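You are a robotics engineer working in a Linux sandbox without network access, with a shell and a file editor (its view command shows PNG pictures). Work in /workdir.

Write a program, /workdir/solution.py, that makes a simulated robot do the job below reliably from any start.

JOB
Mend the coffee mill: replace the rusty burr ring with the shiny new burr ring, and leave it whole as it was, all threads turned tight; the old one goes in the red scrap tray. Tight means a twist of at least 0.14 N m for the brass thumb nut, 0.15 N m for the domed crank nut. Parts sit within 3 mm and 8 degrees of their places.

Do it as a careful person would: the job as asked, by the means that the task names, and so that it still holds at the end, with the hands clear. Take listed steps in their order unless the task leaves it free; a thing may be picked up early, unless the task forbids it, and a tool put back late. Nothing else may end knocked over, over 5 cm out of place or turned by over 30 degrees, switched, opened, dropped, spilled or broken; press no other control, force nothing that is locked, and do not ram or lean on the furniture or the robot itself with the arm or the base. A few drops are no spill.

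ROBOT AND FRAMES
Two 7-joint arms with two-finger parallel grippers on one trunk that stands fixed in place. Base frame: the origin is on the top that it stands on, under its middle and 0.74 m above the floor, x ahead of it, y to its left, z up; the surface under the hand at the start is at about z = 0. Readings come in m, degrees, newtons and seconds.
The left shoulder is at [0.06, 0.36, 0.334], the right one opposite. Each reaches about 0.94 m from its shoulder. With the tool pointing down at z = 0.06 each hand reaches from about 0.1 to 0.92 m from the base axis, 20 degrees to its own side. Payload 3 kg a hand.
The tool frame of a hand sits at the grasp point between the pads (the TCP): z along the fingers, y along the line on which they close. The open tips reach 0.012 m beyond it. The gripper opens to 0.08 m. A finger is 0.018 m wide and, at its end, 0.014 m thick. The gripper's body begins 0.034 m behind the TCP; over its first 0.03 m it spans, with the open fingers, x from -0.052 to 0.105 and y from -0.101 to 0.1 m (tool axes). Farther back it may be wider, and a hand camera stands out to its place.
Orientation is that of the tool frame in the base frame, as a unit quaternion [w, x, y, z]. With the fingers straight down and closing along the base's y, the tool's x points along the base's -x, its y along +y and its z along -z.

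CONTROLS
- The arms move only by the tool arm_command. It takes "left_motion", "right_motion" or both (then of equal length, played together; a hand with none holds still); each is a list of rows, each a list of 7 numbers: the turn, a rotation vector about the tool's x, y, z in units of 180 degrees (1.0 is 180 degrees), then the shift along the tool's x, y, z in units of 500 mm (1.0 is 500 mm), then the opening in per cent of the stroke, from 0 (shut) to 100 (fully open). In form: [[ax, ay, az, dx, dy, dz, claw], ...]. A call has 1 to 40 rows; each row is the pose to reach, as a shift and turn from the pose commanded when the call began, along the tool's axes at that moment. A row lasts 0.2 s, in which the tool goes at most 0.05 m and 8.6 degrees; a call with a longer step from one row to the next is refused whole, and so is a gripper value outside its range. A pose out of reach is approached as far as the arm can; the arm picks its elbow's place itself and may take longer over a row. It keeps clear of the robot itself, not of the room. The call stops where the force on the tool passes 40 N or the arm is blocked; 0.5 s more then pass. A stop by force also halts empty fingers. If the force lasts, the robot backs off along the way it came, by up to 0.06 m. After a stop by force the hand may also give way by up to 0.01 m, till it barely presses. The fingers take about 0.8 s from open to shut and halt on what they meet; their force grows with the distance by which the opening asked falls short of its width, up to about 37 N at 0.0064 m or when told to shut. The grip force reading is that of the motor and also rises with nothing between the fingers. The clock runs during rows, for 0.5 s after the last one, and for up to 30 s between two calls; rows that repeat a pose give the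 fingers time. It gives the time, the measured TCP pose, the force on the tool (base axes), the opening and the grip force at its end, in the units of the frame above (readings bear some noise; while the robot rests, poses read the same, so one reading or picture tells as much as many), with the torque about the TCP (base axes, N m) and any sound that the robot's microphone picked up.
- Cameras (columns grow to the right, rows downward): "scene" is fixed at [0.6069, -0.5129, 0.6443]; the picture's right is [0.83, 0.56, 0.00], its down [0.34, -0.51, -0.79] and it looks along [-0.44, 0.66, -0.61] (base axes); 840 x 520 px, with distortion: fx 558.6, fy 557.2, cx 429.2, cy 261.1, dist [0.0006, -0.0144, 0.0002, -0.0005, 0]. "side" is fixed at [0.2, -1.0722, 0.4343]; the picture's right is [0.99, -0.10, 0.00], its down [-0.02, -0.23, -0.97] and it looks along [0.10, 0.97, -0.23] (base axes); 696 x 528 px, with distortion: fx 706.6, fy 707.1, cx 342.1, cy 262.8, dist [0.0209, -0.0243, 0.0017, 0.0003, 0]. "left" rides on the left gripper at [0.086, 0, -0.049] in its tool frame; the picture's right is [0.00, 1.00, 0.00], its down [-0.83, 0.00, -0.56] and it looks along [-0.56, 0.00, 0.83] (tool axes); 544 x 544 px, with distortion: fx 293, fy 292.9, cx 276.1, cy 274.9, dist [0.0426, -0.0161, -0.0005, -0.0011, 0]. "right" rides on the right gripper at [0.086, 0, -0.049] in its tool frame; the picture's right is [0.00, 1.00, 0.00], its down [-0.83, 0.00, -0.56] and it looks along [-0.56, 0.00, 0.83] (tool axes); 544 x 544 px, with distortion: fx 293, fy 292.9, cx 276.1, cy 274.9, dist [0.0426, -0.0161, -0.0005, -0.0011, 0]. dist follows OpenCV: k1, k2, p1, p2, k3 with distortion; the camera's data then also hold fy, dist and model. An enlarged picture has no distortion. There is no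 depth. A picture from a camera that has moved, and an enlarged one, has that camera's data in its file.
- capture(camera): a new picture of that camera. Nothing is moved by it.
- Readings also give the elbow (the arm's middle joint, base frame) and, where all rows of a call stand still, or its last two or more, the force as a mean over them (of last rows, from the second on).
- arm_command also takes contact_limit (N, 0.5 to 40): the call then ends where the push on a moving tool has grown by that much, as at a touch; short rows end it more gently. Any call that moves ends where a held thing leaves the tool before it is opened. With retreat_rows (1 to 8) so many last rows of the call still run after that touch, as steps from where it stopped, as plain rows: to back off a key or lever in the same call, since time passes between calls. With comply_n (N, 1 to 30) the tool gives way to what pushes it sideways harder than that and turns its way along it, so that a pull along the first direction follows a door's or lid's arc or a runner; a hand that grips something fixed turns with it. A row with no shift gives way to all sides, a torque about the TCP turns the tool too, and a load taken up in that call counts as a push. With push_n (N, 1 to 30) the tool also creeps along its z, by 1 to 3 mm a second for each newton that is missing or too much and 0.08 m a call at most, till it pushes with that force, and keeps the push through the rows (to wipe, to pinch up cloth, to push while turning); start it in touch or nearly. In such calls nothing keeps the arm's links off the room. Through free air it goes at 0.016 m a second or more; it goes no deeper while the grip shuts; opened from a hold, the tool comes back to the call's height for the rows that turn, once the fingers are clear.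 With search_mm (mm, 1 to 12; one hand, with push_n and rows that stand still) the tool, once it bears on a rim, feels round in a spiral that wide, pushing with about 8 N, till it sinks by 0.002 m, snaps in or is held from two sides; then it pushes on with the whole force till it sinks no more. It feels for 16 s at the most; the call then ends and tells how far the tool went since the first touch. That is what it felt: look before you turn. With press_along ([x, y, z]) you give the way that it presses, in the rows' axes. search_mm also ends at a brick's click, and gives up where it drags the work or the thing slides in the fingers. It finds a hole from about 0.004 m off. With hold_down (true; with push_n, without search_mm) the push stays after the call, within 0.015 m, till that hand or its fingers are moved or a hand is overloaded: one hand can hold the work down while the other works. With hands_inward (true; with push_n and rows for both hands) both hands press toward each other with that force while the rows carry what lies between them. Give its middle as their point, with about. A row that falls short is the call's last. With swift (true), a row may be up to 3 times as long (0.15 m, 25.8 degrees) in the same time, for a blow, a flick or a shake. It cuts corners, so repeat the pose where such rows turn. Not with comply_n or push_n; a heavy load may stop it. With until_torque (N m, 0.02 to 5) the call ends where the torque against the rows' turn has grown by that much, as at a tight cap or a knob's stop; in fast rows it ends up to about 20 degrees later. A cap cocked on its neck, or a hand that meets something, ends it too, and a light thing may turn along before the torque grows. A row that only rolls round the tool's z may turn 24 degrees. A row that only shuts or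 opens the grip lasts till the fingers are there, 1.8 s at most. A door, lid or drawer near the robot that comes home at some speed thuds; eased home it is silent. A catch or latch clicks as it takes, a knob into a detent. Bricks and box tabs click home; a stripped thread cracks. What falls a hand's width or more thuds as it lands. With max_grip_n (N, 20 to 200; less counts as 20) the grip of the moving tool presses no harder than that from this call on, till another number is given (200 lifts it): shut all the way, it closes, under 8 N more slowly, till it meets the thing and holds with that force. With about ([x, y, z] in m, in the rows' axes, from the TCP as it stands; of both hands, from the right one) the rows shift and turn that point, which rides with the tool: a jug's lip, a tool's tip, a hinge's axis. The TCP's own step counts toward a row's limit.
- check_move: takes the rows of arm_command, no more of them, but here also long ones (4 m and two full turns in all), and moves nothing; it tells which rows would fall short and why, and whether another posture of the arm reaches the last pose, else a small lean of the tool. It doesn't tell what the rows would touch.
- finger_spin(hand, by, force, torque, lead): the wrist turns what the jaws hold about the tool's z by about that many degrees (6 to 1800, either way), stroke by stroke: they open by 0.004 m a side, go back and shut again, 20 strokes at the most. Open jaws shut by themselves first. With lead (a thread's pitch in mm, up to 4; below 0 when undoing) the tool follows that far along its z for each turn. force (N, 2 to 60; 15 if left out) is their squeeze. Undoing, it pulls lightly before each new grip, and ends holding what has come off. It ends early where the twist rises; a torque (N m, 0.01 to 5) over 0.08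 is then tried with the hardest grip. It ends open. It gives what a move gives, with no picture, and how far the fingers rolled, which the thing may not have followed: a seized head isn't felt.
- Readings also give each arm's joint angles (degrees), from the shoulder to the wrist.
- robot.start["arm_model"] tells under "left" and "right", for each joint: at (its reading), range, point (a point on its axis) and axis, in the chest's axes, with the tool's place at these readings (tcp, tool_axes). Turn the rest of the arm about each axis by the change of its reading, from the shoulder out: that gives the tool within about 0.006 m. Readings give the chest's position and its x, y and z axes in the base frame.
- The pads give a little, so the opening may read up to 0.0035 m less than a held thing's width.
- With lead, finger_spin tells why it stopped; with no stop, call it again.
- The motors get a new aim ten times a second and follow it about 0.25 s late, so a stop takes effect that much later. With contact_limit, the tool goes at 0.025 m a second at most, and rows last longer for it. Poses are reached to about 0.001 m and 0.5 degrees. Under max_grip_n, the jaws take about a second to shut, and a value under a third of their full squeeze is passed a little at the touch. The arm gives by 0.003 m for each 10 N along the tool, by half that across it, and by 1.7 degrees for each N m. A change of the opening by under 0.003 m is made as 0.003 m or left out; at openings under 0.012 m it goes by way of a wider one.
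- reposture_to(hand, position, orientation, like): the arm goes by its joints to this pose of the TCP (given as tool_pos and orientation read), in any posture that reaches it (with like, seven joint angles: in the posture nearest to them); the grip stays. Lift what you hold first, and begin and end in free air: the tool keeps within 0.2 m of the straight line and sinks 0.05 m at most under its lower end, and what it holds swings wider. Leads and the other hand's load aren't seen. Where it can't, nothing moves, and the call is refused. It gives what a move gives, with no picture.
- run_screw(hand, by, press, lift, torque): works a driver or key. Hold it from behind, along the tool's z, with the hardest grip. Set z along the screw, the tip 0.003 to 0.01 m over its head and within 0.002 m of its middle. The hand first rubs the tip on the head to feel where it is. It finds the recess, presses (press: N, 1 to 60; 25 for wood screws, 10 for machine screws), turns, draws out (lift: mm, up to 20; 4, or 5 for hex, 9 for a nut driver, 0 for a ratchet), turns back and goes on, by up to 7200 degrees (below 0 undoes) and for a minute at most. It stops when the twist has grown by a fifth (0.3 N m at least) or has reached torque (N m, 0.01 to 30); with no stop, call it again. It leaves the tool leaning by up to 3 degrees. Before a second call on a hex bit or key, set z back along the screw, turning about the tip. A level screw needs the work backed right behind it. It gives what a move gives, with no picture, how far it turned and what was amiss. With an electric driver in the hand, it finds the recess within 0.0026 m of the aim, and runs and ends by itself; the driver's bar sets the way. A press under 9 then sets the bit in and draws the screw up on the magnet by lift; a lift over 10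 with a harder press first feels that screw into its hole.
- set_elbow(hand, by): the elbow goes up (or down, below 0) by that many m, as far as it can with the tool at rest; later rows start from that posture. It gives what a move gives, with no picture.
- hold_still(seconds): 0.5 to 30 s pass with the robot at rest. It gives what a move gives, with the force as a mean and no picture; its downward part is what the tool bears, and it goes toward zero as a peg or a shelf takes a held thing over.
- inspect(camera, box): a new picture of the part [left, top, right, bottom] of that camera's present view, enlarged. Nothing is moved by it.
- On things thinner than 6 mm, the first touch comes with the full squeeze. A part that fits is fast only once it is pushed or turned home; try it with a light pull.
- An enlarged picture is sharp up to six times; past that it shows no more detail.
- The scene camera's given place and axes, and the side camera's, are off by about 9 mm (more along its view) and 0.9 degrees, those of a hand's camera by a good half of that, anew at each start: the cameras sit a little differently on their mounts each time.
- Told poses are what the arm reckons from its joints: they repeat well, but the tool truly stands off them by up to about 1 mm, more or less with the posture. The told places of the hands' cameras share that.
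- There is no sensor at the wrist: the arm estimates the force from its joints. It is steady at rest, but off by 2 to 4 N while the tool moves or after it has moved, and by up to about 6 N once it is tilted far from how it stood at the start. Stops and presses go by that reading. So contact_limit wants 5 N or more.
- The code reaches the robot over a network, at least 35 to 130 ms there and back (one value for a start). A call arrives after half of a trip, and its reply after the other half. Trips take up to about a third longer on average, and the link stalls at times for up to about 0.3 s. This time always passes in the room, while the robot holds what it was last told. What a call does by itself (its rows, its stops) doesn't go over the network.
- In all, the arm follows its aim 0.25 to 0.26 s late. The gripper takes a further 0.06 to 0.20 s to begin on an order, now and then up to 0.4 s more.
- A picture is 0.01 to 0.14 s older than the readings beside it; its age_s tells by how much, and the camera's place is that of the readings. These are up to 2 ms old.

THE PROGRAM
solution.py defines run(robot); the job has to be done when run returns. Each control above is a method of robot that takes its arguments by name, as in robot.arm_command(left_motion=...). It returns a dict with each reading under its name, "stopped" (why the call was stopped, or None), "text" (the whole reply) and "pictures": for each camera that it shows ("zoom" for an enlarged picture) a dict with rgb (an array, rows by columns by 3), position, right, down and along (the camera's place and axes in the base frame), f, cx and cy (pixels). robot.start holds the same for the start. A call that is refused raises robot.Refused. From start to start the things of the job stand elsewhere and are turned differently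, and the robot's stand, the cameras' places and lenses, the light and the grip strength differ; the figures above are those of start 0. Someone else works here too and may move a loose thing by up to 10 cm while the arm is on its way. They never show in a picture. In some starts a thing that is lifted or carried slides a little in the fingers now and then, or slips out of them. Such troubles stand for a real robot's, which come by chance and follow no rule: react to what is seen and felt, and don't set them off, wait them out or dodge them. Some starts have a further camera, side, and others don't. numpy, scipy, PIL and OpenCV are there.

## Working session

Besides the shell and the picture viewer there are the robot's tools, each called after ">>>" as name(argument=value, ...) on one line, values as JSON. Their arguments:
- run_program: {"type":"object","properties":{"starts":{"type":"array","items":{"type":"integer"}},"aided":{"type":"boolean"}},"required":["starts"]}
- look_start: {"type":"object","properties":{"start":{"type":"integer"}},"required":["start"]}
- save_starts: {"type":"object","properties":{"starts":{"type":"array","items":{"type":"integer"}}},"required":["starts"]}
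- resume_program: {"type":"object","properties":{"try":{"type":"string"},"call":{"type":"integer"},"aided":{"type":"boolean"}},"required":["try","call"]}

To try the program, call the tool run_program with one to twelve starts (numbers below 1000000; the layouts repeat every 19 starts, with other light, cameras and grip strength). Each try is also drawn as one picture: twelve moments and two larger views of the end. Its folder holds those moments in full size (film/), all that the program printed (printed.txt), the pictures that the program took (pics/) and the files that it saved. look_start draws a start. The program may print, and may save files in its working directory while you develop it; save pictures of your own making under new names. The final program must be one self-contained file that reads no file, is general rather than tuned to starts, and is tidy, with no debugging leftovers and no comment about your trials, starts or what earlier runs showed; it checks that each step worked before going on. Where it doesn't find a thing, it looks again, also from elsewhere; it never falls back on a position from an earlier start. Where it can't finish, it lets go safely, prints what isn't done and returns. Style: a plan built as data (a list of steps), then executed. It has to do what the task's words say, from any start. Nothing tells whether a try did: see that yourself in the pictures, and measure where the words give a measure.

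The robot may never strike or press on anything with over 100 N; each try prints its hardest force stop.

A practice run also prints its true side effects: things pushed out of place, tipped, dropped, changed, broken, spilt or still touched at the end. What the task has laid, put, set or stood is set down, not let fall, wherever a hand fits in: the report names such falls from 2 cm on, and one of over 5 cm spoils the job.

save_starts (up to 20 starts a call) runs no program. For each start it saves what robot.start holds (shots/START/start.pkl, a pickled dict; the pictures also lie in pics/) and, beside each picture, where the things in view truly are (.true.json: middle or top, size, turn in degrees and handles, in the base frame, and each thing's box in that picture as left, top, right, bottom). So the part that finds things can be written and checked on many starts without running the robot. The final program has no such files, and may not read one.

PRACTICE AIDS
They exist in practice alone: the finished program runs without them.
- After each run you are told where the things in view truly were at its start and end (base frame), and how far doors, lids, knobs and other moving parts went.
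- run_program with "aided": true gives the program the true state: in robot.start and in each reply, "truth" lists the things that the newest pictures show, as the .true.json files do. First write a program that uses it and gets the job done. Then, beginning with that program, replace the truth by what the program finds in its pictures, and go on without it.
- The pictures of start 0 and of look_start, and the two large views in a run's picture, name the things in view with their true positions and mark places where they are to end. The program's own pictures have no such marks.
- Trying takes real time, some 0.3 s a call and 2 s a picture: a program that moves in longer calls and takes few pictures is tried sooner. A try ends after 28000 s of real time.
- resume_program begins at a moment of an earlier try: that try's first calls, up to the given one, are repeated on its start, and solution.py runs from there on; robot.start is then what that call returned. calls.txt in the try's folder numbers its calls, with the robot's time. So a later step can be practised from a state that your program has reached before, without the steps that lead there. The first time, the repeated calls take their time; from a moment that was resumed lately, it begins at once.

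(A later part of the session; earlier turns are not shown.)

```bash
cd /workdir; cat dev/a4_search.py dev/a5_reach.py
```

```text
# ---------------------------------------------------------------- finding things by their colours

CELL = 0.004
PLAN_X, PLAN_Y = np.arange(-0.14, 0.8, CELL), np.arange(-0.62, 0.62, CELL)
PLAN_GRID = np.stack(np.meshgrid(PLAN_X, PLAN_Y, indexing='ij'), -1)


def ramp(values, low, high):
    return np.clip((values - low) / (high - low), 0, 1)


def colour_maps(view):
    """How much (0 to 1) each pixel of a wide view has each colour, judged against the table top."""
    rgb = cv2.GaussianBlur(view.image, (0, 0), 1.0) + 4
    rgb /= np.median(rgb[60:330, 100:444].reshape(-1, 3), axis=0)
    value, spread = rgb.max(2), np.ptp(rgb, axis=2) + 1e-6
    hue = (rgb[..., 1] - rgb[..., 2]) / spread + 2 * (rgb[..., 0] < 0.9 * value)
    vivid = ramp(spread / value, 0.18, 0.33)
    bare = (1 - vivid) * ramp(value, 0.35, 0.55)
    red, brass = vivid * ramp(hue, 0.25, 0.15), vivid * ramp(hue, 0.5, 0.6) * ramp(hue, 1.2, 1.0)
    return {'bare': bare, 'filled': 1 - bare, 'dark': ramp(value, 0.8, 0.4), 'red': red, 'brass': brass,
            'brown': vivid * ramp(hue, 0.15, 0.25) * ramp(hue, 0.65, 0.55)}


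def covered(view, shape, margin=3):
    """The pixels that a placed shape takes up."""
    mask = np.zeros(view.image.shape[:2], np.uint8)
    for corners, _ in shape.pieces:
        ahead = corners[view.camera.into(corners)[:, 2] > 0.01]
        if len(ahead) > 2:
            cv2.fillConvexPoly(mask, cv2.convexHull(view.pixels(ahead).astype(np.int32)), 1)
    return cv2.dilate(mask, np.ones((2 * margin + 1,) * 2, np.uint8)) > 0


def colour_search(views, probes, period, others=Shape(), count=3):
    """The likeliest places (score up to 1, pose) of a thing, given as (colour, weight, height, outline points) probes."""
    yaws = np.arange(0, period, 3.0) if period else [0.0]
    sights = [(view, colour_maps(view), ~covered(view, others + view.hand)) for view in views]
    scores = np.ones((len(yaws), len(PLAN_X), len(PLAN_Y)), np.float32)
    for colour, weight, z, points in probes:
        level, votes = np.dstack([PLAN_GRID, np.full(PLAN_GRID.shape[:2], z)]), 0
        for view, colours, seen in sights:
            votes = votes + cv2.remap(np.dstack([colours[colour] * seen, seen]).astype(np.float32),
                                      view.pixels(level).astype(np.float32), None, cv2.INTER_LINEAR)
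        border = int(np.linalg.norm(points, axis=1).max() / CELL) + 2
        agreement = np.pad((votes[..., 0] + 0.02) / (votes[..., 1] + 0.05), border)
        for score, yaw in zip(scores, yaws):
            cells = border + np.rint(points @ turn('z', yaw)[:2, :2].T / CELL).astype(int)
            mean = sum(agreement[i:i + len(PLAN_X), j:j + len(PLAN_Y)] for i, j in cells) / len(cells)
            score *= mean ** (weight / sum(probe[1] for probe in probes))
    found, best = [], cv2.GaussianBlur(scores.max(0), (0, 0), 0.7)
    for _ in range(count):
        i, j = np.unravel_index(best.argmax(), best.shape)
        found.append((float(best[i, j]), standing(vec(*PLAN_GRID[i, j]), yaws[scores[:, i, j].argmax()])))
        best[np.linalg.norm(PLAN_GRID - PLAN_GRID[i, j], axis=2) < 0.035] = 0
    return found


def rim(length, width, step=0.015):
    """Points along the sides of an oblong."""
    corners = oblong(length, width)
    return np.concatenate([np.linspace(a, b, int(np.linalg.norm(b - a) / step) + 1, endpoint=False)
                           for a, b in zip(corners, np.roll(corners, -1, 0))])


def on_page(colour, weight, up, across):
    """A probe on the leaning page of the leaflet, `up` from its lower edge."""
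    return colour, weight, 0.883 * up, np.array([(x, 0.469 * up) for x in across])


BOX_COLOURS = [('filled', 2, PLATE_TOP, rim(0.116, 0.116)), ('filled', 2, 0.008, rim(0.124, 0.124)),
               ('brown', 1, PLATE_TOP, rim(0.1, 0.1)), ('bare', 1, PLATE_TOP, rim(0.144, 0.144))]
TRAY_COLOURS = [('red', 1, 0.022, rim(0.118, 0.088)), ('red', 1, 0.004, rim(0.06, 0.04)), ('bare', 1, 0.022, rim(0.146, 0.116))]
RING_COLOURS = [('dark', 2, 0.018, disc(0.005, 6)), ('bare', 1, 0.022, disc(0.018, 12)), ('bare', 1, 0, disc(0.042, 16))]
RUSTY_RING_COLOURS = [('filled', 1, 0.022, disc(0.018, 12)), ('brown', 1, 0.022, disc(0.018, 12)), ('bare', 1, 0, disc(0.042, 16))]
THUMB_NUT_COLOURS = [('brass', 2, 0.012, disc(0.006, 6)), ('bare', 1, 0, disc(0.028, 12))]
DOME_NUT_COLOURS = [('dark', 2, 0.008, disc(0.01, 8)), ('bare', 1, 0, disc(0.028, 12))]
CRANK_COLOURS = [('dark', 1, 0.004, np.linspace((0, 0), (0.06, 0), 8)), ('brown', 1, 0.03, disc(0.005, 4) + [KNOB_REACH, 0]),
                 ('bare', 1, 0, rim(0.14, 0.056) + [0.04, 0])]
HOPPER_COLOURS = [('dark', 1, 0.005, np.array([(x, 0) for x in (-0.075, -0.06, -0.045, 0.045, 0.06, 0.075)])),
                  ('filled', 1, 0.04, disc(0.022, 8)), ('bare', 1, 0, rim(0.19, 0.11))]
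LEAFLET_COLOURS = [on_page('brown', 2, 0.034, (-0.12, -0.102, -0.084, 0.072, 0.095, 0.118)),
                   on_page('brown', 2, 0.06, (-0.12, -0.102, -0.084, 0.072, 0.095, 0.112)),
                   on_page('bare', 2, 0.04, (-0.19, -0.15, -0.055, 0, 0.048, 0.145, 0.19)),
                   on_page('brown', 1, 0.124, (-0.165, -0.14, -0.064, -0.04)),
                   on_page('bare', 1, 0.124, (-0.195, -0.102, 0, 0.115, 0.155)),
                   on_page('brown', 1, 0.208, (-0.165, -0.14, -0.06, -0.04, 0.02, 0.08, 0.14, 0.165)),
                   on_page('bare', 1, 0.235, (-0.19, -0.102, -0.008, 0.112, 0.195))]


# ---------------------------------------------------------------- reach and clearance

class Chain:
    """Forward and inverse kinematics of one arm, for many postures at once."""

    def __init__(self, start, side):
        model = start['arm_model'][side]
        chest = Pose(start['chest position'], np.array(start['chest axes']).T)
        self.at, self.limits = np.radians(model['at']), np.radians(model['range'])
        self.points, self.axes = chest.out(model['point']), unit(np.array(model['axis']) @ chest.R.T)
        self.tcp = chest @ Pose(model['tcp'], Rotation.from_matrix(np.array(model['tool_axes']).T).as_matrix())
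        self.shoulder = self.points[0]

    def forward(self, Q):
        R, t = np.tile(np.eye(3), (len(Q), 1, 1)), np.zeros((len(Q), 3))
        points, axes = [], []
        for i, (point, axis) in enumerate(zip(self.points, self.axes)):
            points.append(R @ point + t)
            axes.append(R @ axis)
            K, a = np.cross(np.eye(3), axis), (Q[:, i] - self.at[i])[:, None, None]
            R = R @ (np.eye(3) + np.sin(a) * K + (1 - np.cos(a)) * (K @ K))
            t = points[-1] - R @ point
        return R @ self.tcp.p + t, R @ self.tcp.R, np.stack(points, 1), np.stack(axes, 1)

    def solve(self, goal, Q, rounds=25):
        """Postures near Q that reach the goal, and which of them do."""
        for _ in range(rounds):
            p, R, points, axes = self.forward(Q)
            error = np.c_[goal.p - p, 0.3 * rotvec(goal.R @ R.transpose(0, 2, 1))]
            reached = np.linalg.norm(error, axis=1) < 5e-4
            if reached.all():
                break
            J = np.concatenate([np.cross(axes, p[:, None] - points), 0.3 * axes], 2)
            step = (J @ np.linalg.solve(J.transpose(0, 2, 1) @ J + 1e-4 * np.eye(6), error[..., None]))[..., 0]
            step *= np.minimum(1, 0.5 / (np.abs(step).max(1, keepdims=True) + 1e-9))
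            Q = np.clip(Q + step, self.limits[:, 0], self.limits[:, 1])
        return Q, reached

    def seeds(self, goal):
        """Elbow-up postures with several swivels, wrist bends and rolls, as starts for solve."""
        facing = np.radians(bearing(goal.p - self.shoulder)) * np.sign(self.axes[0][2])
        return np.array([[facing - s, 0.3, s, 2.1, w, 0.7, r] for s in (-0.7, 0.0, 0.5, 1.0)
                         for w in (-1.6, 0.0, 1.6) for r in (-2.9, -0.8, 1.3)])

    def slack(self, Q):
        """Degrees left to the nearest joint limit, or to the stretched elbow."""
        left = np.degrees(np.minimum(Q - self.limits[:, 0], self.limits[:, 1] - Q).min(1))
        return np.minimum(left, np.degrees(Q[:, 3]) - STRETCHED)

    def balls(self, Q):
        """Centres of the balls (radii LINK_RADII) that stand for the links from the upper arm to the wrist."""
        p, R, points, axes = self.forward(Q)
        shoulder, upper, elbow, wrist = points[:, 0], points[:, 2], points[:, 3], points[:, 4]
        back = -R[:, :, 2]
        bend = elbow + unit(np.cross(axes[:, 3], axes[:, 4])) * 0.0825
        bend = wrist + axes[:, 4] * ((bend - wrist) * axes[:, 4]).sum(1, keepdims=True)
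        return np.stack([0.5 * (shoulder + upper), upper, elbow, bend, 0.67 * bend + 0.33 * wrist,
                         0.33 * bend + 0.67 * wrist, wrist, p + 0.24 * back, p + 0.19 * back, p + 0.14 * back], 1)


STRETCHED, PEDESTAL_MARGIN = 33, 0.022
LINK_RADII = np.array([0.07, 0.08, 0.1, 0.075, 0.065, 0.075, 0.085, 0.055, 0.055, 0.048])
MAST = (lathe((0.047, 0), (0.047, 0.1), sides=12) + prism(oblong(0.162, 0.05), 0.085, 0.118).at(-0.009, 0) +
        rod(vec(0, 0, 0.1), vec(-0.16, 0, 1.0), 0.022))
PEDESTAL = (prism(oblong(0.16, 0.19), 0, 0.08).at(-0.08, 0) + lathe((0.095, 0), (0.09, 0.06), (0.07, 0.15), sides=12) +
            lathe((0.07, 0.15), (0.07, 0.4), sides=12))
BACK_WALL = prism(oblong(0.4, 2.0), 0, 1.2).at(0.89, 0)


def hand_balls(width, load=Shape()):
    """The gripper, its camera and what it holds, as balls (x, y, z, radius) in the tool frame."""
    balls = [(0, y, z, 0.023) for y in np.linspace(-0.08, 0.08, 9) for z in (-0.055, -0.085)]
    balls += [(0.091, 0, -0.064, 0.021), (0.096, 0, -0.045, 0.01), (0.06, 0, -0.085, 0.01), (-0.04, 0, -0.058, 0.018), (-0.04, 0, -0.074, 0.018)]
    balls += [(0, -0.065, -0.127, 0.03), (0, 0.07, -0.118, 0.02)]
    for side in (-1, 1):
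        balls += [(0, side * (width / 2 + 0.007), 0.002, 0.01), (0, side * (width / 2 + 0.016), -0.022, 0.012)]
    for corners, _ in load.pieces:
        balls += [(*corner, 0.002) for corner in corners[::1 + len(corners) // 12]]
    return np.array(balls)


def clears_ground(pose, ground=0.0):
    """Whether the finger tips, the camera and the body of a leaning hand stay off a level surface."""
    tips = pose.out([(0.009, 0, 0.012), (-0.009, 0, 0.012)])
    body = pose.out([(0.105, 0, -0.036), (-0.052, 0, -0.034), (0, 0.1, -0.034), (0, -0.1, -0.034)])
    return tips[:, 2].min() > ground + 0.0005 and body[:, 2].min() > ground + 0.004


def between(start, goal, shift, angle):
    """Poses along the straight way from start to goal, in steps of at most shift and angle."""
    count = int(max(1, np.ceil(np.linalg.norm(goal.p - start.p) / shift), np.ceil(start.angle_to(goal) / angle - 1e-6)))
    return [start.toward(goal, (i + 1) / count) for i in range(count)]


Route = namedtuple('Route', 'merit path posture choice')
COMFORTABLE, HOPELESS = 1.87, -9.0


class Planner:
    """Finds postures in which the working arm follows a path, clear of the robot itself and of the things."""

    def __init__(self, chain):
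        self.chain, self.body = chain, MAST
        self.own_pedestal = PEDESTAL.at(*chain.shoulder[:2])
        self.pedestals = self.own_pedestal + PEDESTAL.at(*chain.shoulder[:2] * [1, -1])

    def mind(self, idle_chain, joints):
        """Takes in how the other arm stands."""
        _, _, points, axes = idle_chain.forward(joints[None])
        shoulder, across = idle_chain.shoulder, 0.11 * axes[0, 1]
        self.body = (MAST + PEDESTAL.at(*shoulder[:2]) + rod(shoulder - across, shoulder + across, 0.07) +
                     rod(shoulder, points[0, 3], 0.07))

    def link_room(self, Q, things):
        balls = self.chain.balls(Q)
        room = np.minimum((self.body + BACK_WALL + things).distance(balls), balls[..., 2])
        room[:, 5:] = np.minimum(room[:, 5:], self.own_pedestal.distance(balls[:, 5:]))
        return (room - LINK_RADII).min(1)

    def hand_room(self, poses, balls, things):
        centres = np.array([pose.out(balls[:, :3]) for pose in poses])
        kept_off = (self.pedestals.distance(centres) - balls[:, 3]).min() - PEDESTAL_MARGIN
        return kept_off if kept_off < 0 else ((self.body + BACK_WALL + things).distance(centres) - balls[:, 3]).min()

    def swing_room(self, start, goal, balls, things):
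        """The least clearance on the way by the joints from one posture to another."""
        Q = np.linspace(start, goal, 24)
        p, R, _, _ = self.chain.forward(Q)
        return min(self.link_room(Q, things).min(), self.hand_room(map(Pose, p, R), balls, things), p[:, 2].min() - 0.1)

    def follow(self, path, balls, things, hand_things):
        """The merit (up to 2) of a path and the best posture to begin it in, or None."""
        poses = path[:1] + [pose for a, b in zip(path, path[1:]) for pose in between(a, b, 0.05, 24)]
        room = self.hand_room(poses, balls, hand_things)
        if room < 0.002:
            return None
        first, reached = self.chain.solve(path[0], self.chain.seeds(path[0]), 30)
        first = first[reached]
        Q, trail = first, []
        for pose in poses:
            if not len(Q):
                return None
            Q, reached = self.chain.solve(pose, Q, 8)
            kept = reached & (self.chain.slack(Q) > 2)
            first, Q, trail = first[kept], Q[kept], [step[kept] for step in trail + [Q]]
        if not len(Q):
            return None
        flat = np.concatenate(trail)
        slack = self.chain.slack(flat).reshape(len(trail), -1).min(0)
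        room = np.minimum(room, self.link_room(flat, things).reshape(len(trail), -1).min(0))
        merit = np.minimum(slack / 15, 1) + np.minimum(room / 0.025, 1) - np.abs(first[:, [2, 4]]) @ [0.35, 0.1]
        best = np.where(room > 0, merit, HOPELESS).argmax()
        return (merit[best], first[best]) if room[best] > 0 else None

    def routes(self, options, balls, things, hand_things):
        """The usable ones of some (drawback, path, choice) options, best first; the search ends at a comfortable one."""
        routes = []
        for drawback, path, choice in sorted(options, key=lambda option: option[0]):
            if routes and routes[0].merit > COMFORTABLE - drawback:
                break
            followed = self.follow(path, balls, things, hand_things)
            if followed:
                routes = sorted(routes + [Route(followed[0] - drawback, path, followed[1], choice)], key=lambda route: -route.merit)
        return routes
```

```bash
cd /workdir; cat dev/a6_arm.py dev/a7_things.py
```

```text
# ---------------------------------------------------------------- driving an arm

ROW_SHIFT, ROW_TURN, ROW_ROLL, MAX_ROWS, FULL_OPENING = 0.04, 8.0, 23.9, 40, 0.08


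class Trouble(Exception):
    """A step did not go as planned."""


class NoWay(Trouble):
    """The arm can't get where it should."""


class Arm:
    """One arm: its last readings, the pose it was last told (aim), its moves and its camera."""

    def __init__(self, robot, side):
        self.robot, self.side, self.chain = robot, side, Chain(robot.start, side)
        self.note(robot.start)
        self.aim, self.opening, self.mount = self.pose, min(self.width, FULL_OPENING), NOMINAL_MOUNT
        self.lens = robot.start['pictures'][side]

    def note(self, reply):
        w, x, y, z = reply[self.side + '_orientation']
        self.pose = Pose(reply[self.side + '_tool_pos'], Rotation.from_quat([x, y, z, w]).as_matrix())
        self.joints = np.radians(reply[self.side + '_joint angles'])
        self.width = reply[self.side + '_gripper_width']
        self.force = np.array(reply[self.side + '_ft_force'])
        self.torque = np.array(reply[self.side + '_wrist_torque'])
        self.stopped = reply.get('stopped') or ('out of reach' if 'out of reach' in reply.get('text', '') else None)

    @property
    def sag(self):
        """How far the tool stands above (or below) its aim."""
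        return self.pose.p[2] - self.aim.p[2]

    def rows(self, path):
        rows, turned = [], np.zeros(3)
        for pose, opening in path:
            local = self.aim.inv() @ pose
            shortest = rotvec(local.R) / np.pi
            turned = min(shortest, shortest - 2 * unit(shortest), key=lambda way, last=turned: np.linalg.norm(way - last))
            rows.append([*turned.tolist(), *(local.p / 0.5).tolist(), float(100 * min(opening / FULL_OPENING, 1))])
        return {self.side + '_motion': rows}

    def reaches(self, poses):
        """Whether the robot says that it can pass through these poses from where it stands."""
        return 'fall short' not in self.robot.check_move(**self.rows([(pose, self.opening) for pose in poses]))['text']

    def play(self, path, **limits):
        """Runs a list of (pose, opening) and tells whether it ran to its end."""
        for first in range(0, len(path), MAX_ROWS):
            part = path[first:first + MAX_ROWS]
            self.note(self.robot.arm_command(**self.rows(part), **limits))
            self.aim, self.opening = part[-1]
            if self.stopped:
                self.aim = self.pose
                return False
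        return True

    def go(self, goal, opening=None, shift=ROW_SHIFT, rest=0, **limits):
        local = self.aim.inv() @ goal
        rolls_only = np.abs(np.r_[local.p[:2], local.R[:2, 2]]).max() < 1e-7
        poses = between(self.aim, goal, shift, ROW_ROLL if rolls_only else ROW_TURN) + [goal] * rest
        return self.play([(pose, self.opening if opening is None else opening) for pose in poses], **limits)

    def grip(self, opening):
        return self.play([(self.aim, opening)])

    def feel_in(self):
        """Presses the held thing down and feels round in a spiral till it sinks."""
        self.play([(self.aim, 0)] * 3, push_n=8, search_mm=3, press_along=(-self.aim.R[2]).tolist())
        self.aim = self.pose

    def resists(self, twist):
        """Whether the nut between the fingers withstands this twist (N m) in the way that tightens it."""
        self.note(self.robot.finger_spin(hand=self.side, by=12, force=60, torque=twist, lead=1000 * PITCH))
        self.aim = self.pose
        return 'torque asked' in (self.stopped or '')

    def swing(self, goal, joints):
        """Goes by the joints to a pose in free air; tells whether the robot agreed to."""
        x, y, z, w = Rotation.from_matrix(goal.R).as_quat().tolist()
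        try:
            self.note(self.robot.reposture_to(hand=self.side, position=goal.p.tolist(), orientation=[w, x, y, z],
                                              like=np.degrees(joints).tolist()))
        except self.robot.Refused:
            return False
        self.aim = self.pose if self.stopped else goal
        return True

    def fold(self, degrees):
        """Goes to these joint angles; tells whether the robot agreed to."""
        p, R, _, _ = self.chain.forward(np.radians([degrees]))
        return self.swing(Pose(p[0], R[0]), np.radians(degrees))

    def insist(self, done):
        if not done:
            raise Trouble(f'the {self.side} arm was stopped: {self.stopped}')

    def look(self, point=None, size=0.0, load=Shape()):
        """A picture of `size` m round a point, or of all that the camera sees; the load may hide some of it."""
        side = len(self.lens['rgb'])
        middle, half = np.full(2, side / 2), side / 2
        if point is not None:
            x, y, depth = (self.pose @ self.mount).into(point)
            half = np.clip(self.lens['f'] * size / 2 / max(depth, 0.02), side / 12, half)
            middle = [self.lens['cx'], self.lens['cy']] + self.lens['f'] * np.array([x, y]) / max(depth, 0.02)
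        left, top = np.clip(middle - half, 0, side - 2 * half).astype(int).tolist()
        box = [left, top, left + int(2 * half), top + int(2 * half)]
        picture = self.robot.inspect(camera=self.side, box=box)['pictures']['zoom']
        return View(picture, finger_shape(self.width) + load, self.mount)


# ---------------------------------------------------------------- the things of the job

# hold: the tool in the part's frame; fits: whether the part can go into the mill in this grip
Grip = namedtuple('Grip', 'hold width drawback fits', defaults=[0.0, True])
# twist: what counts as tight (N m); floor: the rise under which the hand does not follow the nut down;
# sectors: (lowest, highest) tool yaws in the mill's frame that leave room for strokes
Thread = namedtuple('Thread', 'twist floor sectors')
# How a fallen part is met. rests: the (tip, roll) in which it may lie, besides upright;
# handle: the piece by which it is taken then; point: where on that piece
Fallen = namedtuple('Fallen', 'rests handle point')
# period: the turn after which it looks the same (0: round); spins: the turns that leave it as good as it was;
# entry: how far over its seat it is clear of the spindle or stud; play: how far over it it may be let go
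Kind = namedtuple('Kind', 'shape colours period spins grips entry play fallen thread', defaults=[(0,), (), 0.0, 0.0, None, None])

ANY_SPIN, SQUARELY = range(0, 360, 15), Pose(0 * UP)
RING_KIND = Kind(
    RING, RING_COLOURS, 180, (0, 180),
    [Grip(tool(0.024 * UP + 0.006 * heading(yaw), yaw, 45), 0.044 if yaw else 0.036, 0.45 * bool(yaw)) for yaw in (0, 105, 135)],
    0.096, 0.004, Fallen([(90, roll) for roll in (15, 45, 90, 135, 165)], RING, 0.013 * UP))
HOPPER_KIND = Kind(
    HOPPER, HOPPER_COLOURS, 180, (0,), [Grip(tool(0.055 * UP, yaw), 0.0638) for yaw in ANY_SPIN],
    0.089, 0.0035, Fallen([(87, 76), (87, 90), (87, 104), (180, 0)], CUP, 0.047 * UP))
CRANK_KIND = Kind(
    CRANK, CRANK_COLOURS, 360, (0,), [Grip(tool(0.014 * UP, yaw), 0.0193, 0.001 * abs(yaw)) for yaw in (0, 15, -15, 180, 165, -165)],
    0.032, 0.005, Fallen([(90, 90), (90, -90)], KNOB.at(KNOB_REACH, 0), vec(KNOB_REACH, 0, 0.026)))
KNOB_GRIPS = [Grip(tool(vec(KNOB_REACH, 0, 0.029), yaw), 0.023, 0.002 * abs(wrap(yaw, 180))) for yaw in (0, 30, -30, 150, 180, 210)]
THUMB_NUT_KIND = Kind(
    THUMB_NUT, THUMB_NUT_COLOURS, 0, ANY_SPIN, [Grip(tool(0.0135 * UP, 0), 0.0209)],
    0.018, 0.002, Fallen([(90, 0), (180, 0)], THUMB_NUT, 0.012 * UP),
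    Thread(0.14, 0.0055, [(middle + low, middle + high) for middle in (STUD_BEARING, STUD_BEARING + 180)
                          for low, high in product(np.linspace(-47.5, 47.5, 5), repeat=2) if low < high]))
DOME_NUT_KIND = Kind(
    DOME_NUT, DOME_NUT_COLOURS, 0, ANY_SPIN, [Grip(tool(0.0133 * UP, 0), 0.023)],
    0.018, 0.002, Fallen([(90, 0), (180, 0)], DOME_NUT, 0.012 * UP),
    Thread(0.15, 0.0, [(low, low + span) for span in (167, 119, 71, 47) for low in range(0, 360, 20)]))


def settled(pose):
    """Whether a thing with this pose stands upright on the table or in the tray."""
    return pose.tilt < 0.1 and pose.p[2] < TRAY_FLOOR + 1e-4


def righted(pose):
    """The pose that a leaning thing drops back into."""
    return standing(pose.p * [1, 1, 0], bearing(Rotation.align_vectors([UP], [pose.R[:, 2]])[0].apply(pose.R[:, 0])))


class Thing:
    """A thing on the table, or a part with its seat in the mill's frame.

    A part is fitted while it is on its spindle or stud, where it may stand askew or at a rise over its seat.
    It is astray from a fall till it has been seen standing upright again.
    """

    def __init__(self, name, kind, seat=None, fitted=False):
        self.name, self.kind, self.seat, self.fitted = name, kind, seat, fitted
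        self.pose, self.met, self.known, self.astray = None, False, False, False
        self.rise, self.askew, self.shifts, self.spurned = 0.0, SQUARELY, 0, []
        corners = kind.shape.corners
        self.middle = (corners.min(0) + corners.max(0)) / 2
        self.radius = np.linalg.norm(corners - self.middle, axis=1).max()

    @property
    def perch(self):
        """Its pose in the mill's frame while it is on its spindle or stud."""
        return (self.seat @ self.askew).raised(self.rise)

    @property
    def lift(self):
        """How far over its seated place the fingers take it on the mill."""
        return max(self.rise, self.kind.thread.floor) if self.kind.thread else self.rise

    def note_perch(self, off):
        """Notes that it is on its spindle or stud, at this pose against its seat."""
        yaw = wrap(off.yaw, self.kind.period) if self.kind.period else 0.0
        seated = np.hypot(*off.p[:2]) < 0.004 and off.p[2] < 0.0045 and off.tilt < 7 and abs(yaw) < 15
        self.fitted, self.astray, self.rise = True, False, 0.0 if seated else max(off.p[2], 0.001)
        self.askew = SQUARELY if seated or self.kind.thread else standing(off.p * [1, 1, 0], yaw)

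    def laid(self, R):
        """The pose in which it touches the ground with these axes, its middle over the origin."""
        return Pose(-R @ self.middle * [1, 1, 0] - (self.kind.shape.corners @ R[2]).min() * UP, R)


class Scene:
    """Where the things are believed to be."""

    def __init__(self):
        self.mill = Thing('coffee mill', Kind(BOX, BOX_COLOURS, 90))
        self.tray = Thing('scrap tray', Kind(TRAY, TRAY_COLOURS, 180))
        self.leaflet = Thing('leaflet', Kind(LEAFLET, LEAFLET_COLOURS, 360))
        self.parts = [Thing('domed nut', DOME_NUT_KIND, standing(0.161 * UP), True),
                      Thing('crank', CRANK_KIND, standing(0.147 * UP), True),
                      Thing('first thumb nut', THUMB_NUT_KIND, standing(STUDS[0] + 0.095 * UP), True),
                      Thing('second thumb nut', THUMB_NUT_KIND, standing(STUDS[1] + 0.095 * UP), True),
                      Thing('hopper', HOPPER_KIND, standing(PLATE_TOP * UP, STUD_BEARING), True),
                      Thing('rusty burr ring', RING_KIND._replace(colours=RUSTY_RING_COLOURS), standing(0.082 * UP), True),
                      Thing('new burr ring', RING_KIND, standing(0.082 * UP))]
        self.things = {thing.name: thing for thing in [self.mill, self.tray, self.leaflet] + self.parts}
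        self.first_yaw = None

    def pose(self, thing):
        return self.mill.pose @ thing.perch if thing.fitted else thing.pose

    def shape(self, thing, without=()):
        """A thing's shape in its own frame; the mill's takes in the parts that are on it."""
        parts = [part for part in self.parts if part.fitted and thing is self.mill and part not in without]
        return sum((part.kind.shape.placed(part.perch) for part in parts), thing.kind.shape)

    @property
    def loose(self):
        """The things that are not on their seats, nor in the hand, nor lost."""
        return [thing for thing in self.things.values() if thing.pose and not thing.fitted and (thing.known or not thing.astray)]

    def bulk(self, *without):
        """The shape of all that stands on the table but for some things."""
        return sum((self.shape(thing, without).placed(thing.pose) for thing in self.loose if thing not in without), Shape())

    def in_tray(self, points):
        return (np.abs(self.tray.pose.into(points)) < [0.055, 0.04, 0.03]).all(-1)
```

```bash
cd /workdir; cat dev/a8_worker.py
```

```text
# ---------------------------------------------------------------- moving about

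TRAVEL_HEIGHT, OVERVIEW_HEIGHT, HOVER = 0.26, 0.46, 0.06
READY = [0, -15, 0, 105, 0, 90, 0]

# inside: the part in the tool's frame; seen: the same as the last picture showed it
Load = namedtuple('Load', 'part grip inside seen')


class Pilot:
    """Gets the working arm about the table, with the other one out of its way."""

    def __init__(self, robot):
        self.arm, self.idle = self.right, self.left = Arm(robot, 'right'), Arm(robot, 'left')
        self.scene, self.planner = Scene(), Planner(self.arm.chain)
        self.load, self.way_out = None, []

    @property
    def load_shape(self):
        return self.load.part.kind.shape.placed(self.load.inside) if self.load else Shape()

    def balls(self, width=None):
        return hand_balls(self.arm.width if width is None else width, self.load_shape)

    def stow_idle_arm(self):
        """Folds the idle arm up and turns it away from the mill."""
        idle, mill = self.idle, self.scene.mill.pose
        away = abs(bearing(idle.chain.shoulder - mill.p)) if mill else 140
        idle.fold([-np.clip(away, 100, 160), 25, 0, 50, 0, 95, 0])
        self.planner.mind(idle.chain, idle.joints)

    def change_arms(self):
        self.rise(0.4)
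        self.arm.fold(READY)
        self.arm, self.idle, self.planner = self.idle, self.arm, Planner(self.idle.chain)
        self.stow_idle_arm()
        self.arm.fold(READY)

    def rise(self, height=TRAVEL_HEIGHT):
        """Backs out the way the hand came, and goes up to a height."""
        arm = self.arm
        while self.way_out:
            step = self.way_out[-1] - arm.aim.p
            if step[2] > 0.002:
                arm.insist(arm.go(arm.aim.shifted(step if np.hypot(*step[:2]) > 0.02 else step * UP)) or arm.stopped == 'out of reach')
            self.way_out.pop()
        if arm.aim.p[2] < height - 0.002:
            arm.insist(arm.go(arm.aim.at_height(height)) or arm.stopped == 'out of reach')

    def ease_wrist(self):
        """Rolls the hand away from the ends of its range."""
        arm = self.arm
        back = np.degrees(arm.chain.limits[6].mean() - arm.joints[6]) * (arm.chain.axes[6] @ arm.chain.tcp.R[:, 2])
        arm.go(arm.aim @ Pose(0 * UP, turn('z', np.clip(back, -30, 30))))

    def swings(self, route):
        """Ways by the joints to a pose over the start of a route, as (room, height, pose, posture), the roomy ones first."""
        arm, chain, things, swings = self.arm, self.arm.chain, self.scene.bulk(), []
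        for aside, height in product((0, 0.08), TRAVEL_HEIGHT + np.array([0, 0.06, 0.12, 0.18])):
            over = route.path[0].at_height(max(height, route.path[0].p[2])).shifted(aside * heading(-50))
            start, up = chain.solve(arm.aim.at_height(max(height, arm.aim.p[2])), arm.joints[None])
            goal, reached = chain.solve(over, route.posture[None])
            if up[0] and reached[0]:
                swings.append((self.planner.swing_room(start[0], goal[0], self.balls(), things), height, over, goal[0]))
        return sorted(swings, key=lambda swing: -min(swing[0], 0.03))

    def travel(self, route):
        """Goes up, over the things and to the first pose of a route; a wide swing is made in stages."""
        arm = self.arm
        self.rise()
        for stages in (1, 3):
            swings = self.swings(route)
            for _, height, over, posture in swings if stages == 1 else [swing for swing in swings[:1] if swing[0] > 0.015]:
                self.rise(height)
                stops = np.degrees(np.linspace(arm.joints, posture, stages + 1)[1:-1])
                if all(arm.fold(stop) and not arm.stopped for stop in stops) and arm.swing(over, posture):
                    arm.insist(not arm.stopped)
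                    return arm.go(route.path[0]) or arm.insist(arm.stopped == 'out of reach')
        self.rise(min(arm.aim.p[2] + 0.04, OVERVIEW_HEIGHT))
        self.ease_wrist()
        return False

    def routes(self, options, width=None, spared=()):
        """The usable ones of some paths, best first; the hand may come close to the spared things."""
        return self.planner.routes(options, self.balls(width), self.scene.bulk(), self.scene.bulk(*spared))

    def ease(self, options, width=None, spared=()):
        """The merit of the best of some paths."""
        return max((route.merit for route in self.routes(options, width, spared)), default=HOPELESS)

    def begin(self, options, width=None, spared=()):
        """Brings the tool to the start of the best of some paths, and gives that route."""
        for _ in range(8):
            routes = self.routes(options, width, spared)
            if not routes:
                break
            path = routes[0].path
            if self.travel(routes[0]) and self.arm.reaches(path):
                self.way_out = [pose.p for pose in path[:np.argmin([pose.p[2] for pose in path])]]
                return routes[0]
            options = [option for option in options if option[1] is not path]
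        raise NoWay('the hand finds no way there')


# ---------------------------------------------------------------- looking for things

OVERVIEW_PLACES = [vec(0.27, -0.15), vec(0.27, 0.19), vec(0.42, 0.0), vec(0.2, 0.03), vec(0.4, 0.36), vec(0.42, -0.36)]
GOOD_COLOUR, GOOD_MATCH, SURE_MATCH = 0.7, 0.33, 0.53
ROUND_ON_TABLE = ON_TABLE * [1, 1, 1, 1, 1, 0]
SEARCH_REACH = 0.07
LEDGES = (0.092, 0.144)


def on_mill(point):
    return point[2] > 0.06


class Finder(Pilot):
    """Keeps the scene up to date with the camera of the working hand."""

    def __init__(self, robot):
        super().__init__(robot)
        self.overviews, self.bare = [], np.zeros(PLAN_GRID.shape[:2], bool)

    def go_over(self, place):
        """Holds the camera high over a place, looking down."""
        self.begin([(0.004 * abs(yaw - 10) + 0.46 - height + 2 * short,
                     [tool(vec(*place[:2], height) + (0.06 - short) * heading(yaw), yaw, 22 - 140 * short)], None)
                    for yaw in range(-80, 131, 30) for height in (OVERVIEW_HEIGHT, 0.38) for short in (0, 0.15)])
        self.arm.insist(self.arm.go(self.arm.aim, None if self.load else FULL_OPENING))

    def add_overview(self, place):
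        self.go_over(place)
        self.overviews.append(self.arm.look(load=self.load_shape))

    def in_the_way(self, thing):
        """All that may hide a thing."""
        return self.scene.bulk(thing) + self.planner.body + self.planner.own_pedestal

    def look_at(self, thing, pose=None):
        return self.arm.look((pose or self.scene.pose(thing)).out(thing.middle), 1.7 * thing.radius + 0.03, self.load_shape)

    def views_from(self, poses, look):
        views = []
        for pose in poses:
            self.arm.insist(self.arm.go(pose, rest=1))
            views.append(look())
        return views

    def best_match(self, thing, views, guesses, reach):
        """The pose near one of the guesses that the pictures bear out best, and its support."""
        shape, others = self.scene.shape(thing), self.in_the_way(thing)

        def fit(guess, reach):
            if settled(guess):
                return match(views, shape, guess, ON_TABLE if thing.kind.period else ROUND_ON_TABLE, reach, others)
            level = standing(guess.out(thing.middle))
            found, support = match(views, shape.placed(level.inv() @ guess), level, ADRIFT, reach, others)
            return found @ level.inv() @ guess, support

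        return fit(max((fit(guess, reach) for guess in guesses), key=lambda found: found[1])[0], 0.002)

    def guesses(self, thing, least=GOOD_COLOUR):
        """Places in the overviews that have a thing's colours."""
        period = 0 if thing.radius < 0.04 else thing.kind.period
        found = colour_search(self.overviews, thing.kind.colours, period, self.in_the_way(thing))
        return [guess for score, guess in found if score > least]

    def identify(self, thing, guess):
        """Looks closely at a place and notes the thing's pose if it stands there."""
        self.go_over(guess.p)
        period = thing.kind.period or 360
        spins = range(0, period, 20) if thing.kind.period and thing.radius < 0.04 else range(0, 360, period)
        if thing.met and thing.radius > 0.04:
            spins = [thing.pose.yaw - guess.yaw + wrap(guess.yaw - thing.pose.yaw, period)]
        pose, support = self.best_match(thing, [self.look_at(thing, guess)], [guess.spun(spin) for spin in spins], 0.007)
        if support > GOOD_MATCH:
            thing.pose, thing.known, thing.met = pose, True, True
        return thing.known

    def seek(self, thing, afresh):
        """Searches for an upright thing: over the place where it last was, then from other places."""
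        if afresh:
            self.overviews = []
        if thing.met and self.identify(thing, thing.pose):
            return
        for place in [None] * (not afresh) + ([thing.pose.p] if thing.pose else []) + OVERVIEW_PLACES:
            if place is not None:
                self.add_overview(place)
            if any(self.identify(thing, guess) for guess in self.guesses(thing)):
                return

    def find(self, thing, afresh=True):
        thing.known = False
        if not thing.astray:
            self.seek(thing, afresh)
        if not thing.known and thing.met and thing.kind.fallen:
            self.hunt(thing)
        if not thing.known:
            raise Trouble(f'the {thing.name} was not found')

    def measure(self, thing, poses):
        """Looks at a thing from some poses and notes where exactly it is; it has to be about where it was believed."""
        views, believed = self.views_from(poses, partial(self.look_at, thing)), thing.pose
        pose, support = self.best_match(thing, views, [believed], 0.005)
        if support < SURE_MATCH:
            shifted = [believed.shifted(0.007 * heading(way)).spun(spin) for way in range(0, 360, 90) for spin in (-6, 6)]
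            pose, support = self.best_match(thing, views, [pose] + shifted, 0.007)
        if thing.astray or thing.kind.fallen and support < SURE_MATCH:
            other = self.locate(thing, views, believed.out(thing.middle), 0.015)
            pose, support = other if other[1] > support + 0.08 else (pose, support)
        thing.known = support > GOOD_MATCH
        if not thing.known:
            raise Trouble(f'the {thing.name} is not where it was')
        thing.pose, thing.astray = pose, not settled(pose)
        if np.linalg.norm(pose.p - believed.p) > 0.008 or pose.angle_to(believed) > 12 or settled(pose) != settled(believed):
            raise Trouble(f'the {thing.name} has moved')

    # ---- parts that have fallen

    def resting_places(self, part, spot, reach):
        """Patches of points round a spot, on the table or up on the mill, each with a way in which a part could lie there."""
        others, step = self.in_the_way(part), part.radius / 10
        offsets = np.arange(-reach, reach + step, step)
        strips = np.array_split(offsets, 1 + len(offsets) // 24)
        for xs, ys, level in product(strips, strips, LEDGES if on_mill(spot) else [0]):
            points = layer(spot[:2] + list(product(xs, ys)), level)
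            points[:, 2] += TRAY_FLOOR * self.scene.in_tray(points)
            points = points[(others.distance(points + 0.01 * UP) > 0.004) & ((others.distance(points - 0.005 * UP) < 0.006) | (not level))]
            for tip, roll in [(0, 0), *part.kind.fallen.rests] if len(points) else []:
                yield points, part.laid(turn('y', tip) @ turn('z', roll))
        if on_mill(spot):
            near = np.arange(-0.006, 0.0061, 0.002)
            yield (self.scene.mill.pose @ part.seat).out(list(product(near, near, np.arange(0, 0.021, 0.002)))), SQUARELY

    def locate(self, part, views, spot, reach):
        """The likeliest pose of a part round a spot, however it lies, and its support."""
        shape, others, step, rough, found = part.kind.shape, self.in_the_way(part), part.radius / 10, [], []
        for points, laid in self.resting_places(part, spot, reach):
            yaws = range(0, 360, 10) if part.kind.period or 1 < laid.tilt < 179 else [0]
            score, place = edge_scan(views, shape.placed(laid), points, yaws, step)
            rough.append((score, place @ laid))
        guesses = [guess for _, guess in sorted(rough, key=lambda item: -item[0])[:8]]
        for guess in guesses + [guess.raised(0.005) for guess in guesses if settled(guess)]:
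            pose, support = self.best_match(part, views, [guess], 2 * step)
            shown, whole = (sum(len(view.outline(shape.placed(pose), cover)[0]) for view in views) for cover in (others, Shape()))
            found.append((pose, support * np.sqrt(shown / (whole + 1))))
        return max(found, key=lambda item: item[1] + 0.06 * settled(item[0]), default=(None, 0.0))

    def views_round(self, part, spot):
        """Two slanting pictures of the ground round a spot, from sides on which little hides it."""
        others, options = self.in_the_way(part), []
        probes = spot + layer(np.r_[disc(0.02, 6), disc(0.05, 10)], 0.01)
        probes = probes[others.distance(probes) > 0]
        for back, first, (drawback, apart) in product((0.12, 0.04), range(0, 360, 30), ((0, 90), (0.1, 60), (0.5, 30))):
            path = [tool(spot * [1, 1, 0.5] + TRAVEL_HEIGHT * UP - back * heading(yaw), yaw) for yaw in (first, first + apart)]
            hidden = sum(others.hides(probes, (pose @ self.arm.mount).p).sum() for pose in path)
            options.append((drawback + 3 * (0.12 - back) + 0.15 * hidden, path, None))
        path = self.begin(options, FULL_OPENING).path
        self.arm.insist(self.arm.grip(FULL_OPENING))
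        return self.views_from(path, partial(self.arm.look, spot, 2 * (SEARCH_REACH + part.radius)))

    def spots_to_search(self, part):
        """Where a lost part may be: on the mill or under the place of its fall, where its colours show, or farther round."""
        mill, lost_at = self.scene.mill.pose.p, part.pose.out(part.middle) * [1, 1, 0]
        if level_gap(lost_at, mill) < 0.13 and on_mill(part.pose.p):
            yield mill + 0.11 * UP
        yield lost_at
        self.overviews = []
        for place in [lost_at] + OVERVIEW_PLACES[:2]:
            with suppress(NoWay):
                self.add_overview(place)
        yield from [guess.out(part.middle) * [1, 1, 0] for guess in self.guesses(part, 0.5)]
        yield from [lost_at + 0.12 * heading(way) for way in range(0, 360, 60)]

    def hunt(self, part):
        """Searches for a part that may lie any way up, and notes how it lies if it is found."""
        pose, support, part.astray = None, GOOD_MATCH, True
        for spot in self.spots_to_search(part):
            with suppress(NoWay):
                found = self.locate(part, self.views_round(part, spot), spot, SEARCH_REACH)
                pose, support = found if found[1] > support else (pose, support)
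            if support > SURE_MATCH:
                break
        if pose:
            part.pose, part.known = pose, True
            off = (self.scene.mill.pose @ part.seat).inv() @ pose
            if np.hypot(*off.p[:2]) < 0.011 and -0.004 < off.p[2] < (0.009 if part.kind.thread else 0.025) and off.tilt < 20:
                part.note_perch(off)

    # ---- the first look round

    def calibrate(self):
        """Finds how the camera sits on the hand from three views of the whole mill."""
        arm, mill = self.arm, self.scene.mill
        facing = bearing(mill.pose.p - arm.chain.shoulder)
        route = self.begin([(0.002 * abs(first + 30) + 0.01 * (70 - step) + 2 * (height - 0.24),
                             [tool(mill.pose.p + height * UP, facing + first + i * step) for i in range(3)], None)
                            for first in range(-90, 61, 30) for step in (70, 50) for height in (0.24, 0.29)])
        views = self.views_from(route.path, partial(arm.look, mill.pose.p + 0.12 * UP, 0.23))
        for shift in [0 * UP] + [reach * heading(way) for reach in (0.008, 0.016) for way in range(0, 360, 60)]:
            fits = []
            for spin in range(0, 360, 90) if arm is self.right else [0]:
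                pose = mill.pose.shifted(shift).spun(spin)
                for view in views:
                    view.mount = NOMINAL_MOUNT
                for reach in (0.024, 0.012, 0.004):
                    pose, support = match(views, self.scene.shape(mill), pose, ON_TABLE, reach, mount_play=MOUNT_PLAY)
                fits.append((support, pose, views[0].mount))
            support, pose, mount = max(fits, key=lambda fit: fit[0])
            if support > 0.55:
                mill.pose, arm.mount = pose if arm is self.right else mill.pose, mount
                return
        raise Trouble('the camera could not be set up on the mill')

    def survey(self):
        """Puts the left arm away, finds the things and sets up the camera."""
        scene = self.scene
        if not self.overviews:
            self.idle.go(self.idle.aim.raised(0.06))
            self.rise(0.44)
            self.stow_idle_arm()
        self.overviews, scene.mill.met = [], False
        for place in OVERVIEW_PLACES:
            self.add_overview(place)
            for thing in (scene.mill, scene.leaflet):
                thing.pose = (self.guesses(thing) or [None])[0]
            if len(self.overviews) > 1 and scene.mill.pose and scene.leaflet.pose:
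                break
        self.find(scene.mill, afresh=False)
        self.stow_idle_arm()
        self.calibrate()
        scene.first_yaw = scene.mill.pose.yaw
        for view in self.overviews:
            view.mount = self.arm.mount
            bare = (colour_maps(view)['bare'] > 0.5) & ~covered(view, view.hand)
            pixels = view.pixels(np.dstack([PLAN_GRID, np.zeros(self.bare.shape)])).astype(np.float32)
            self.bare |= cv2.remap(bare.astype(np.uint8), pixels, None, cv2.INTER_NEAREST) > 0
        scene.leaflet.pose = (self.guesses(scene.leaflet) or [scene.leaflet.pose])[0]
        self.find(scene.tray, afresh=False)
        self.find(scene.things['new burr ring'], afresh=False)
```

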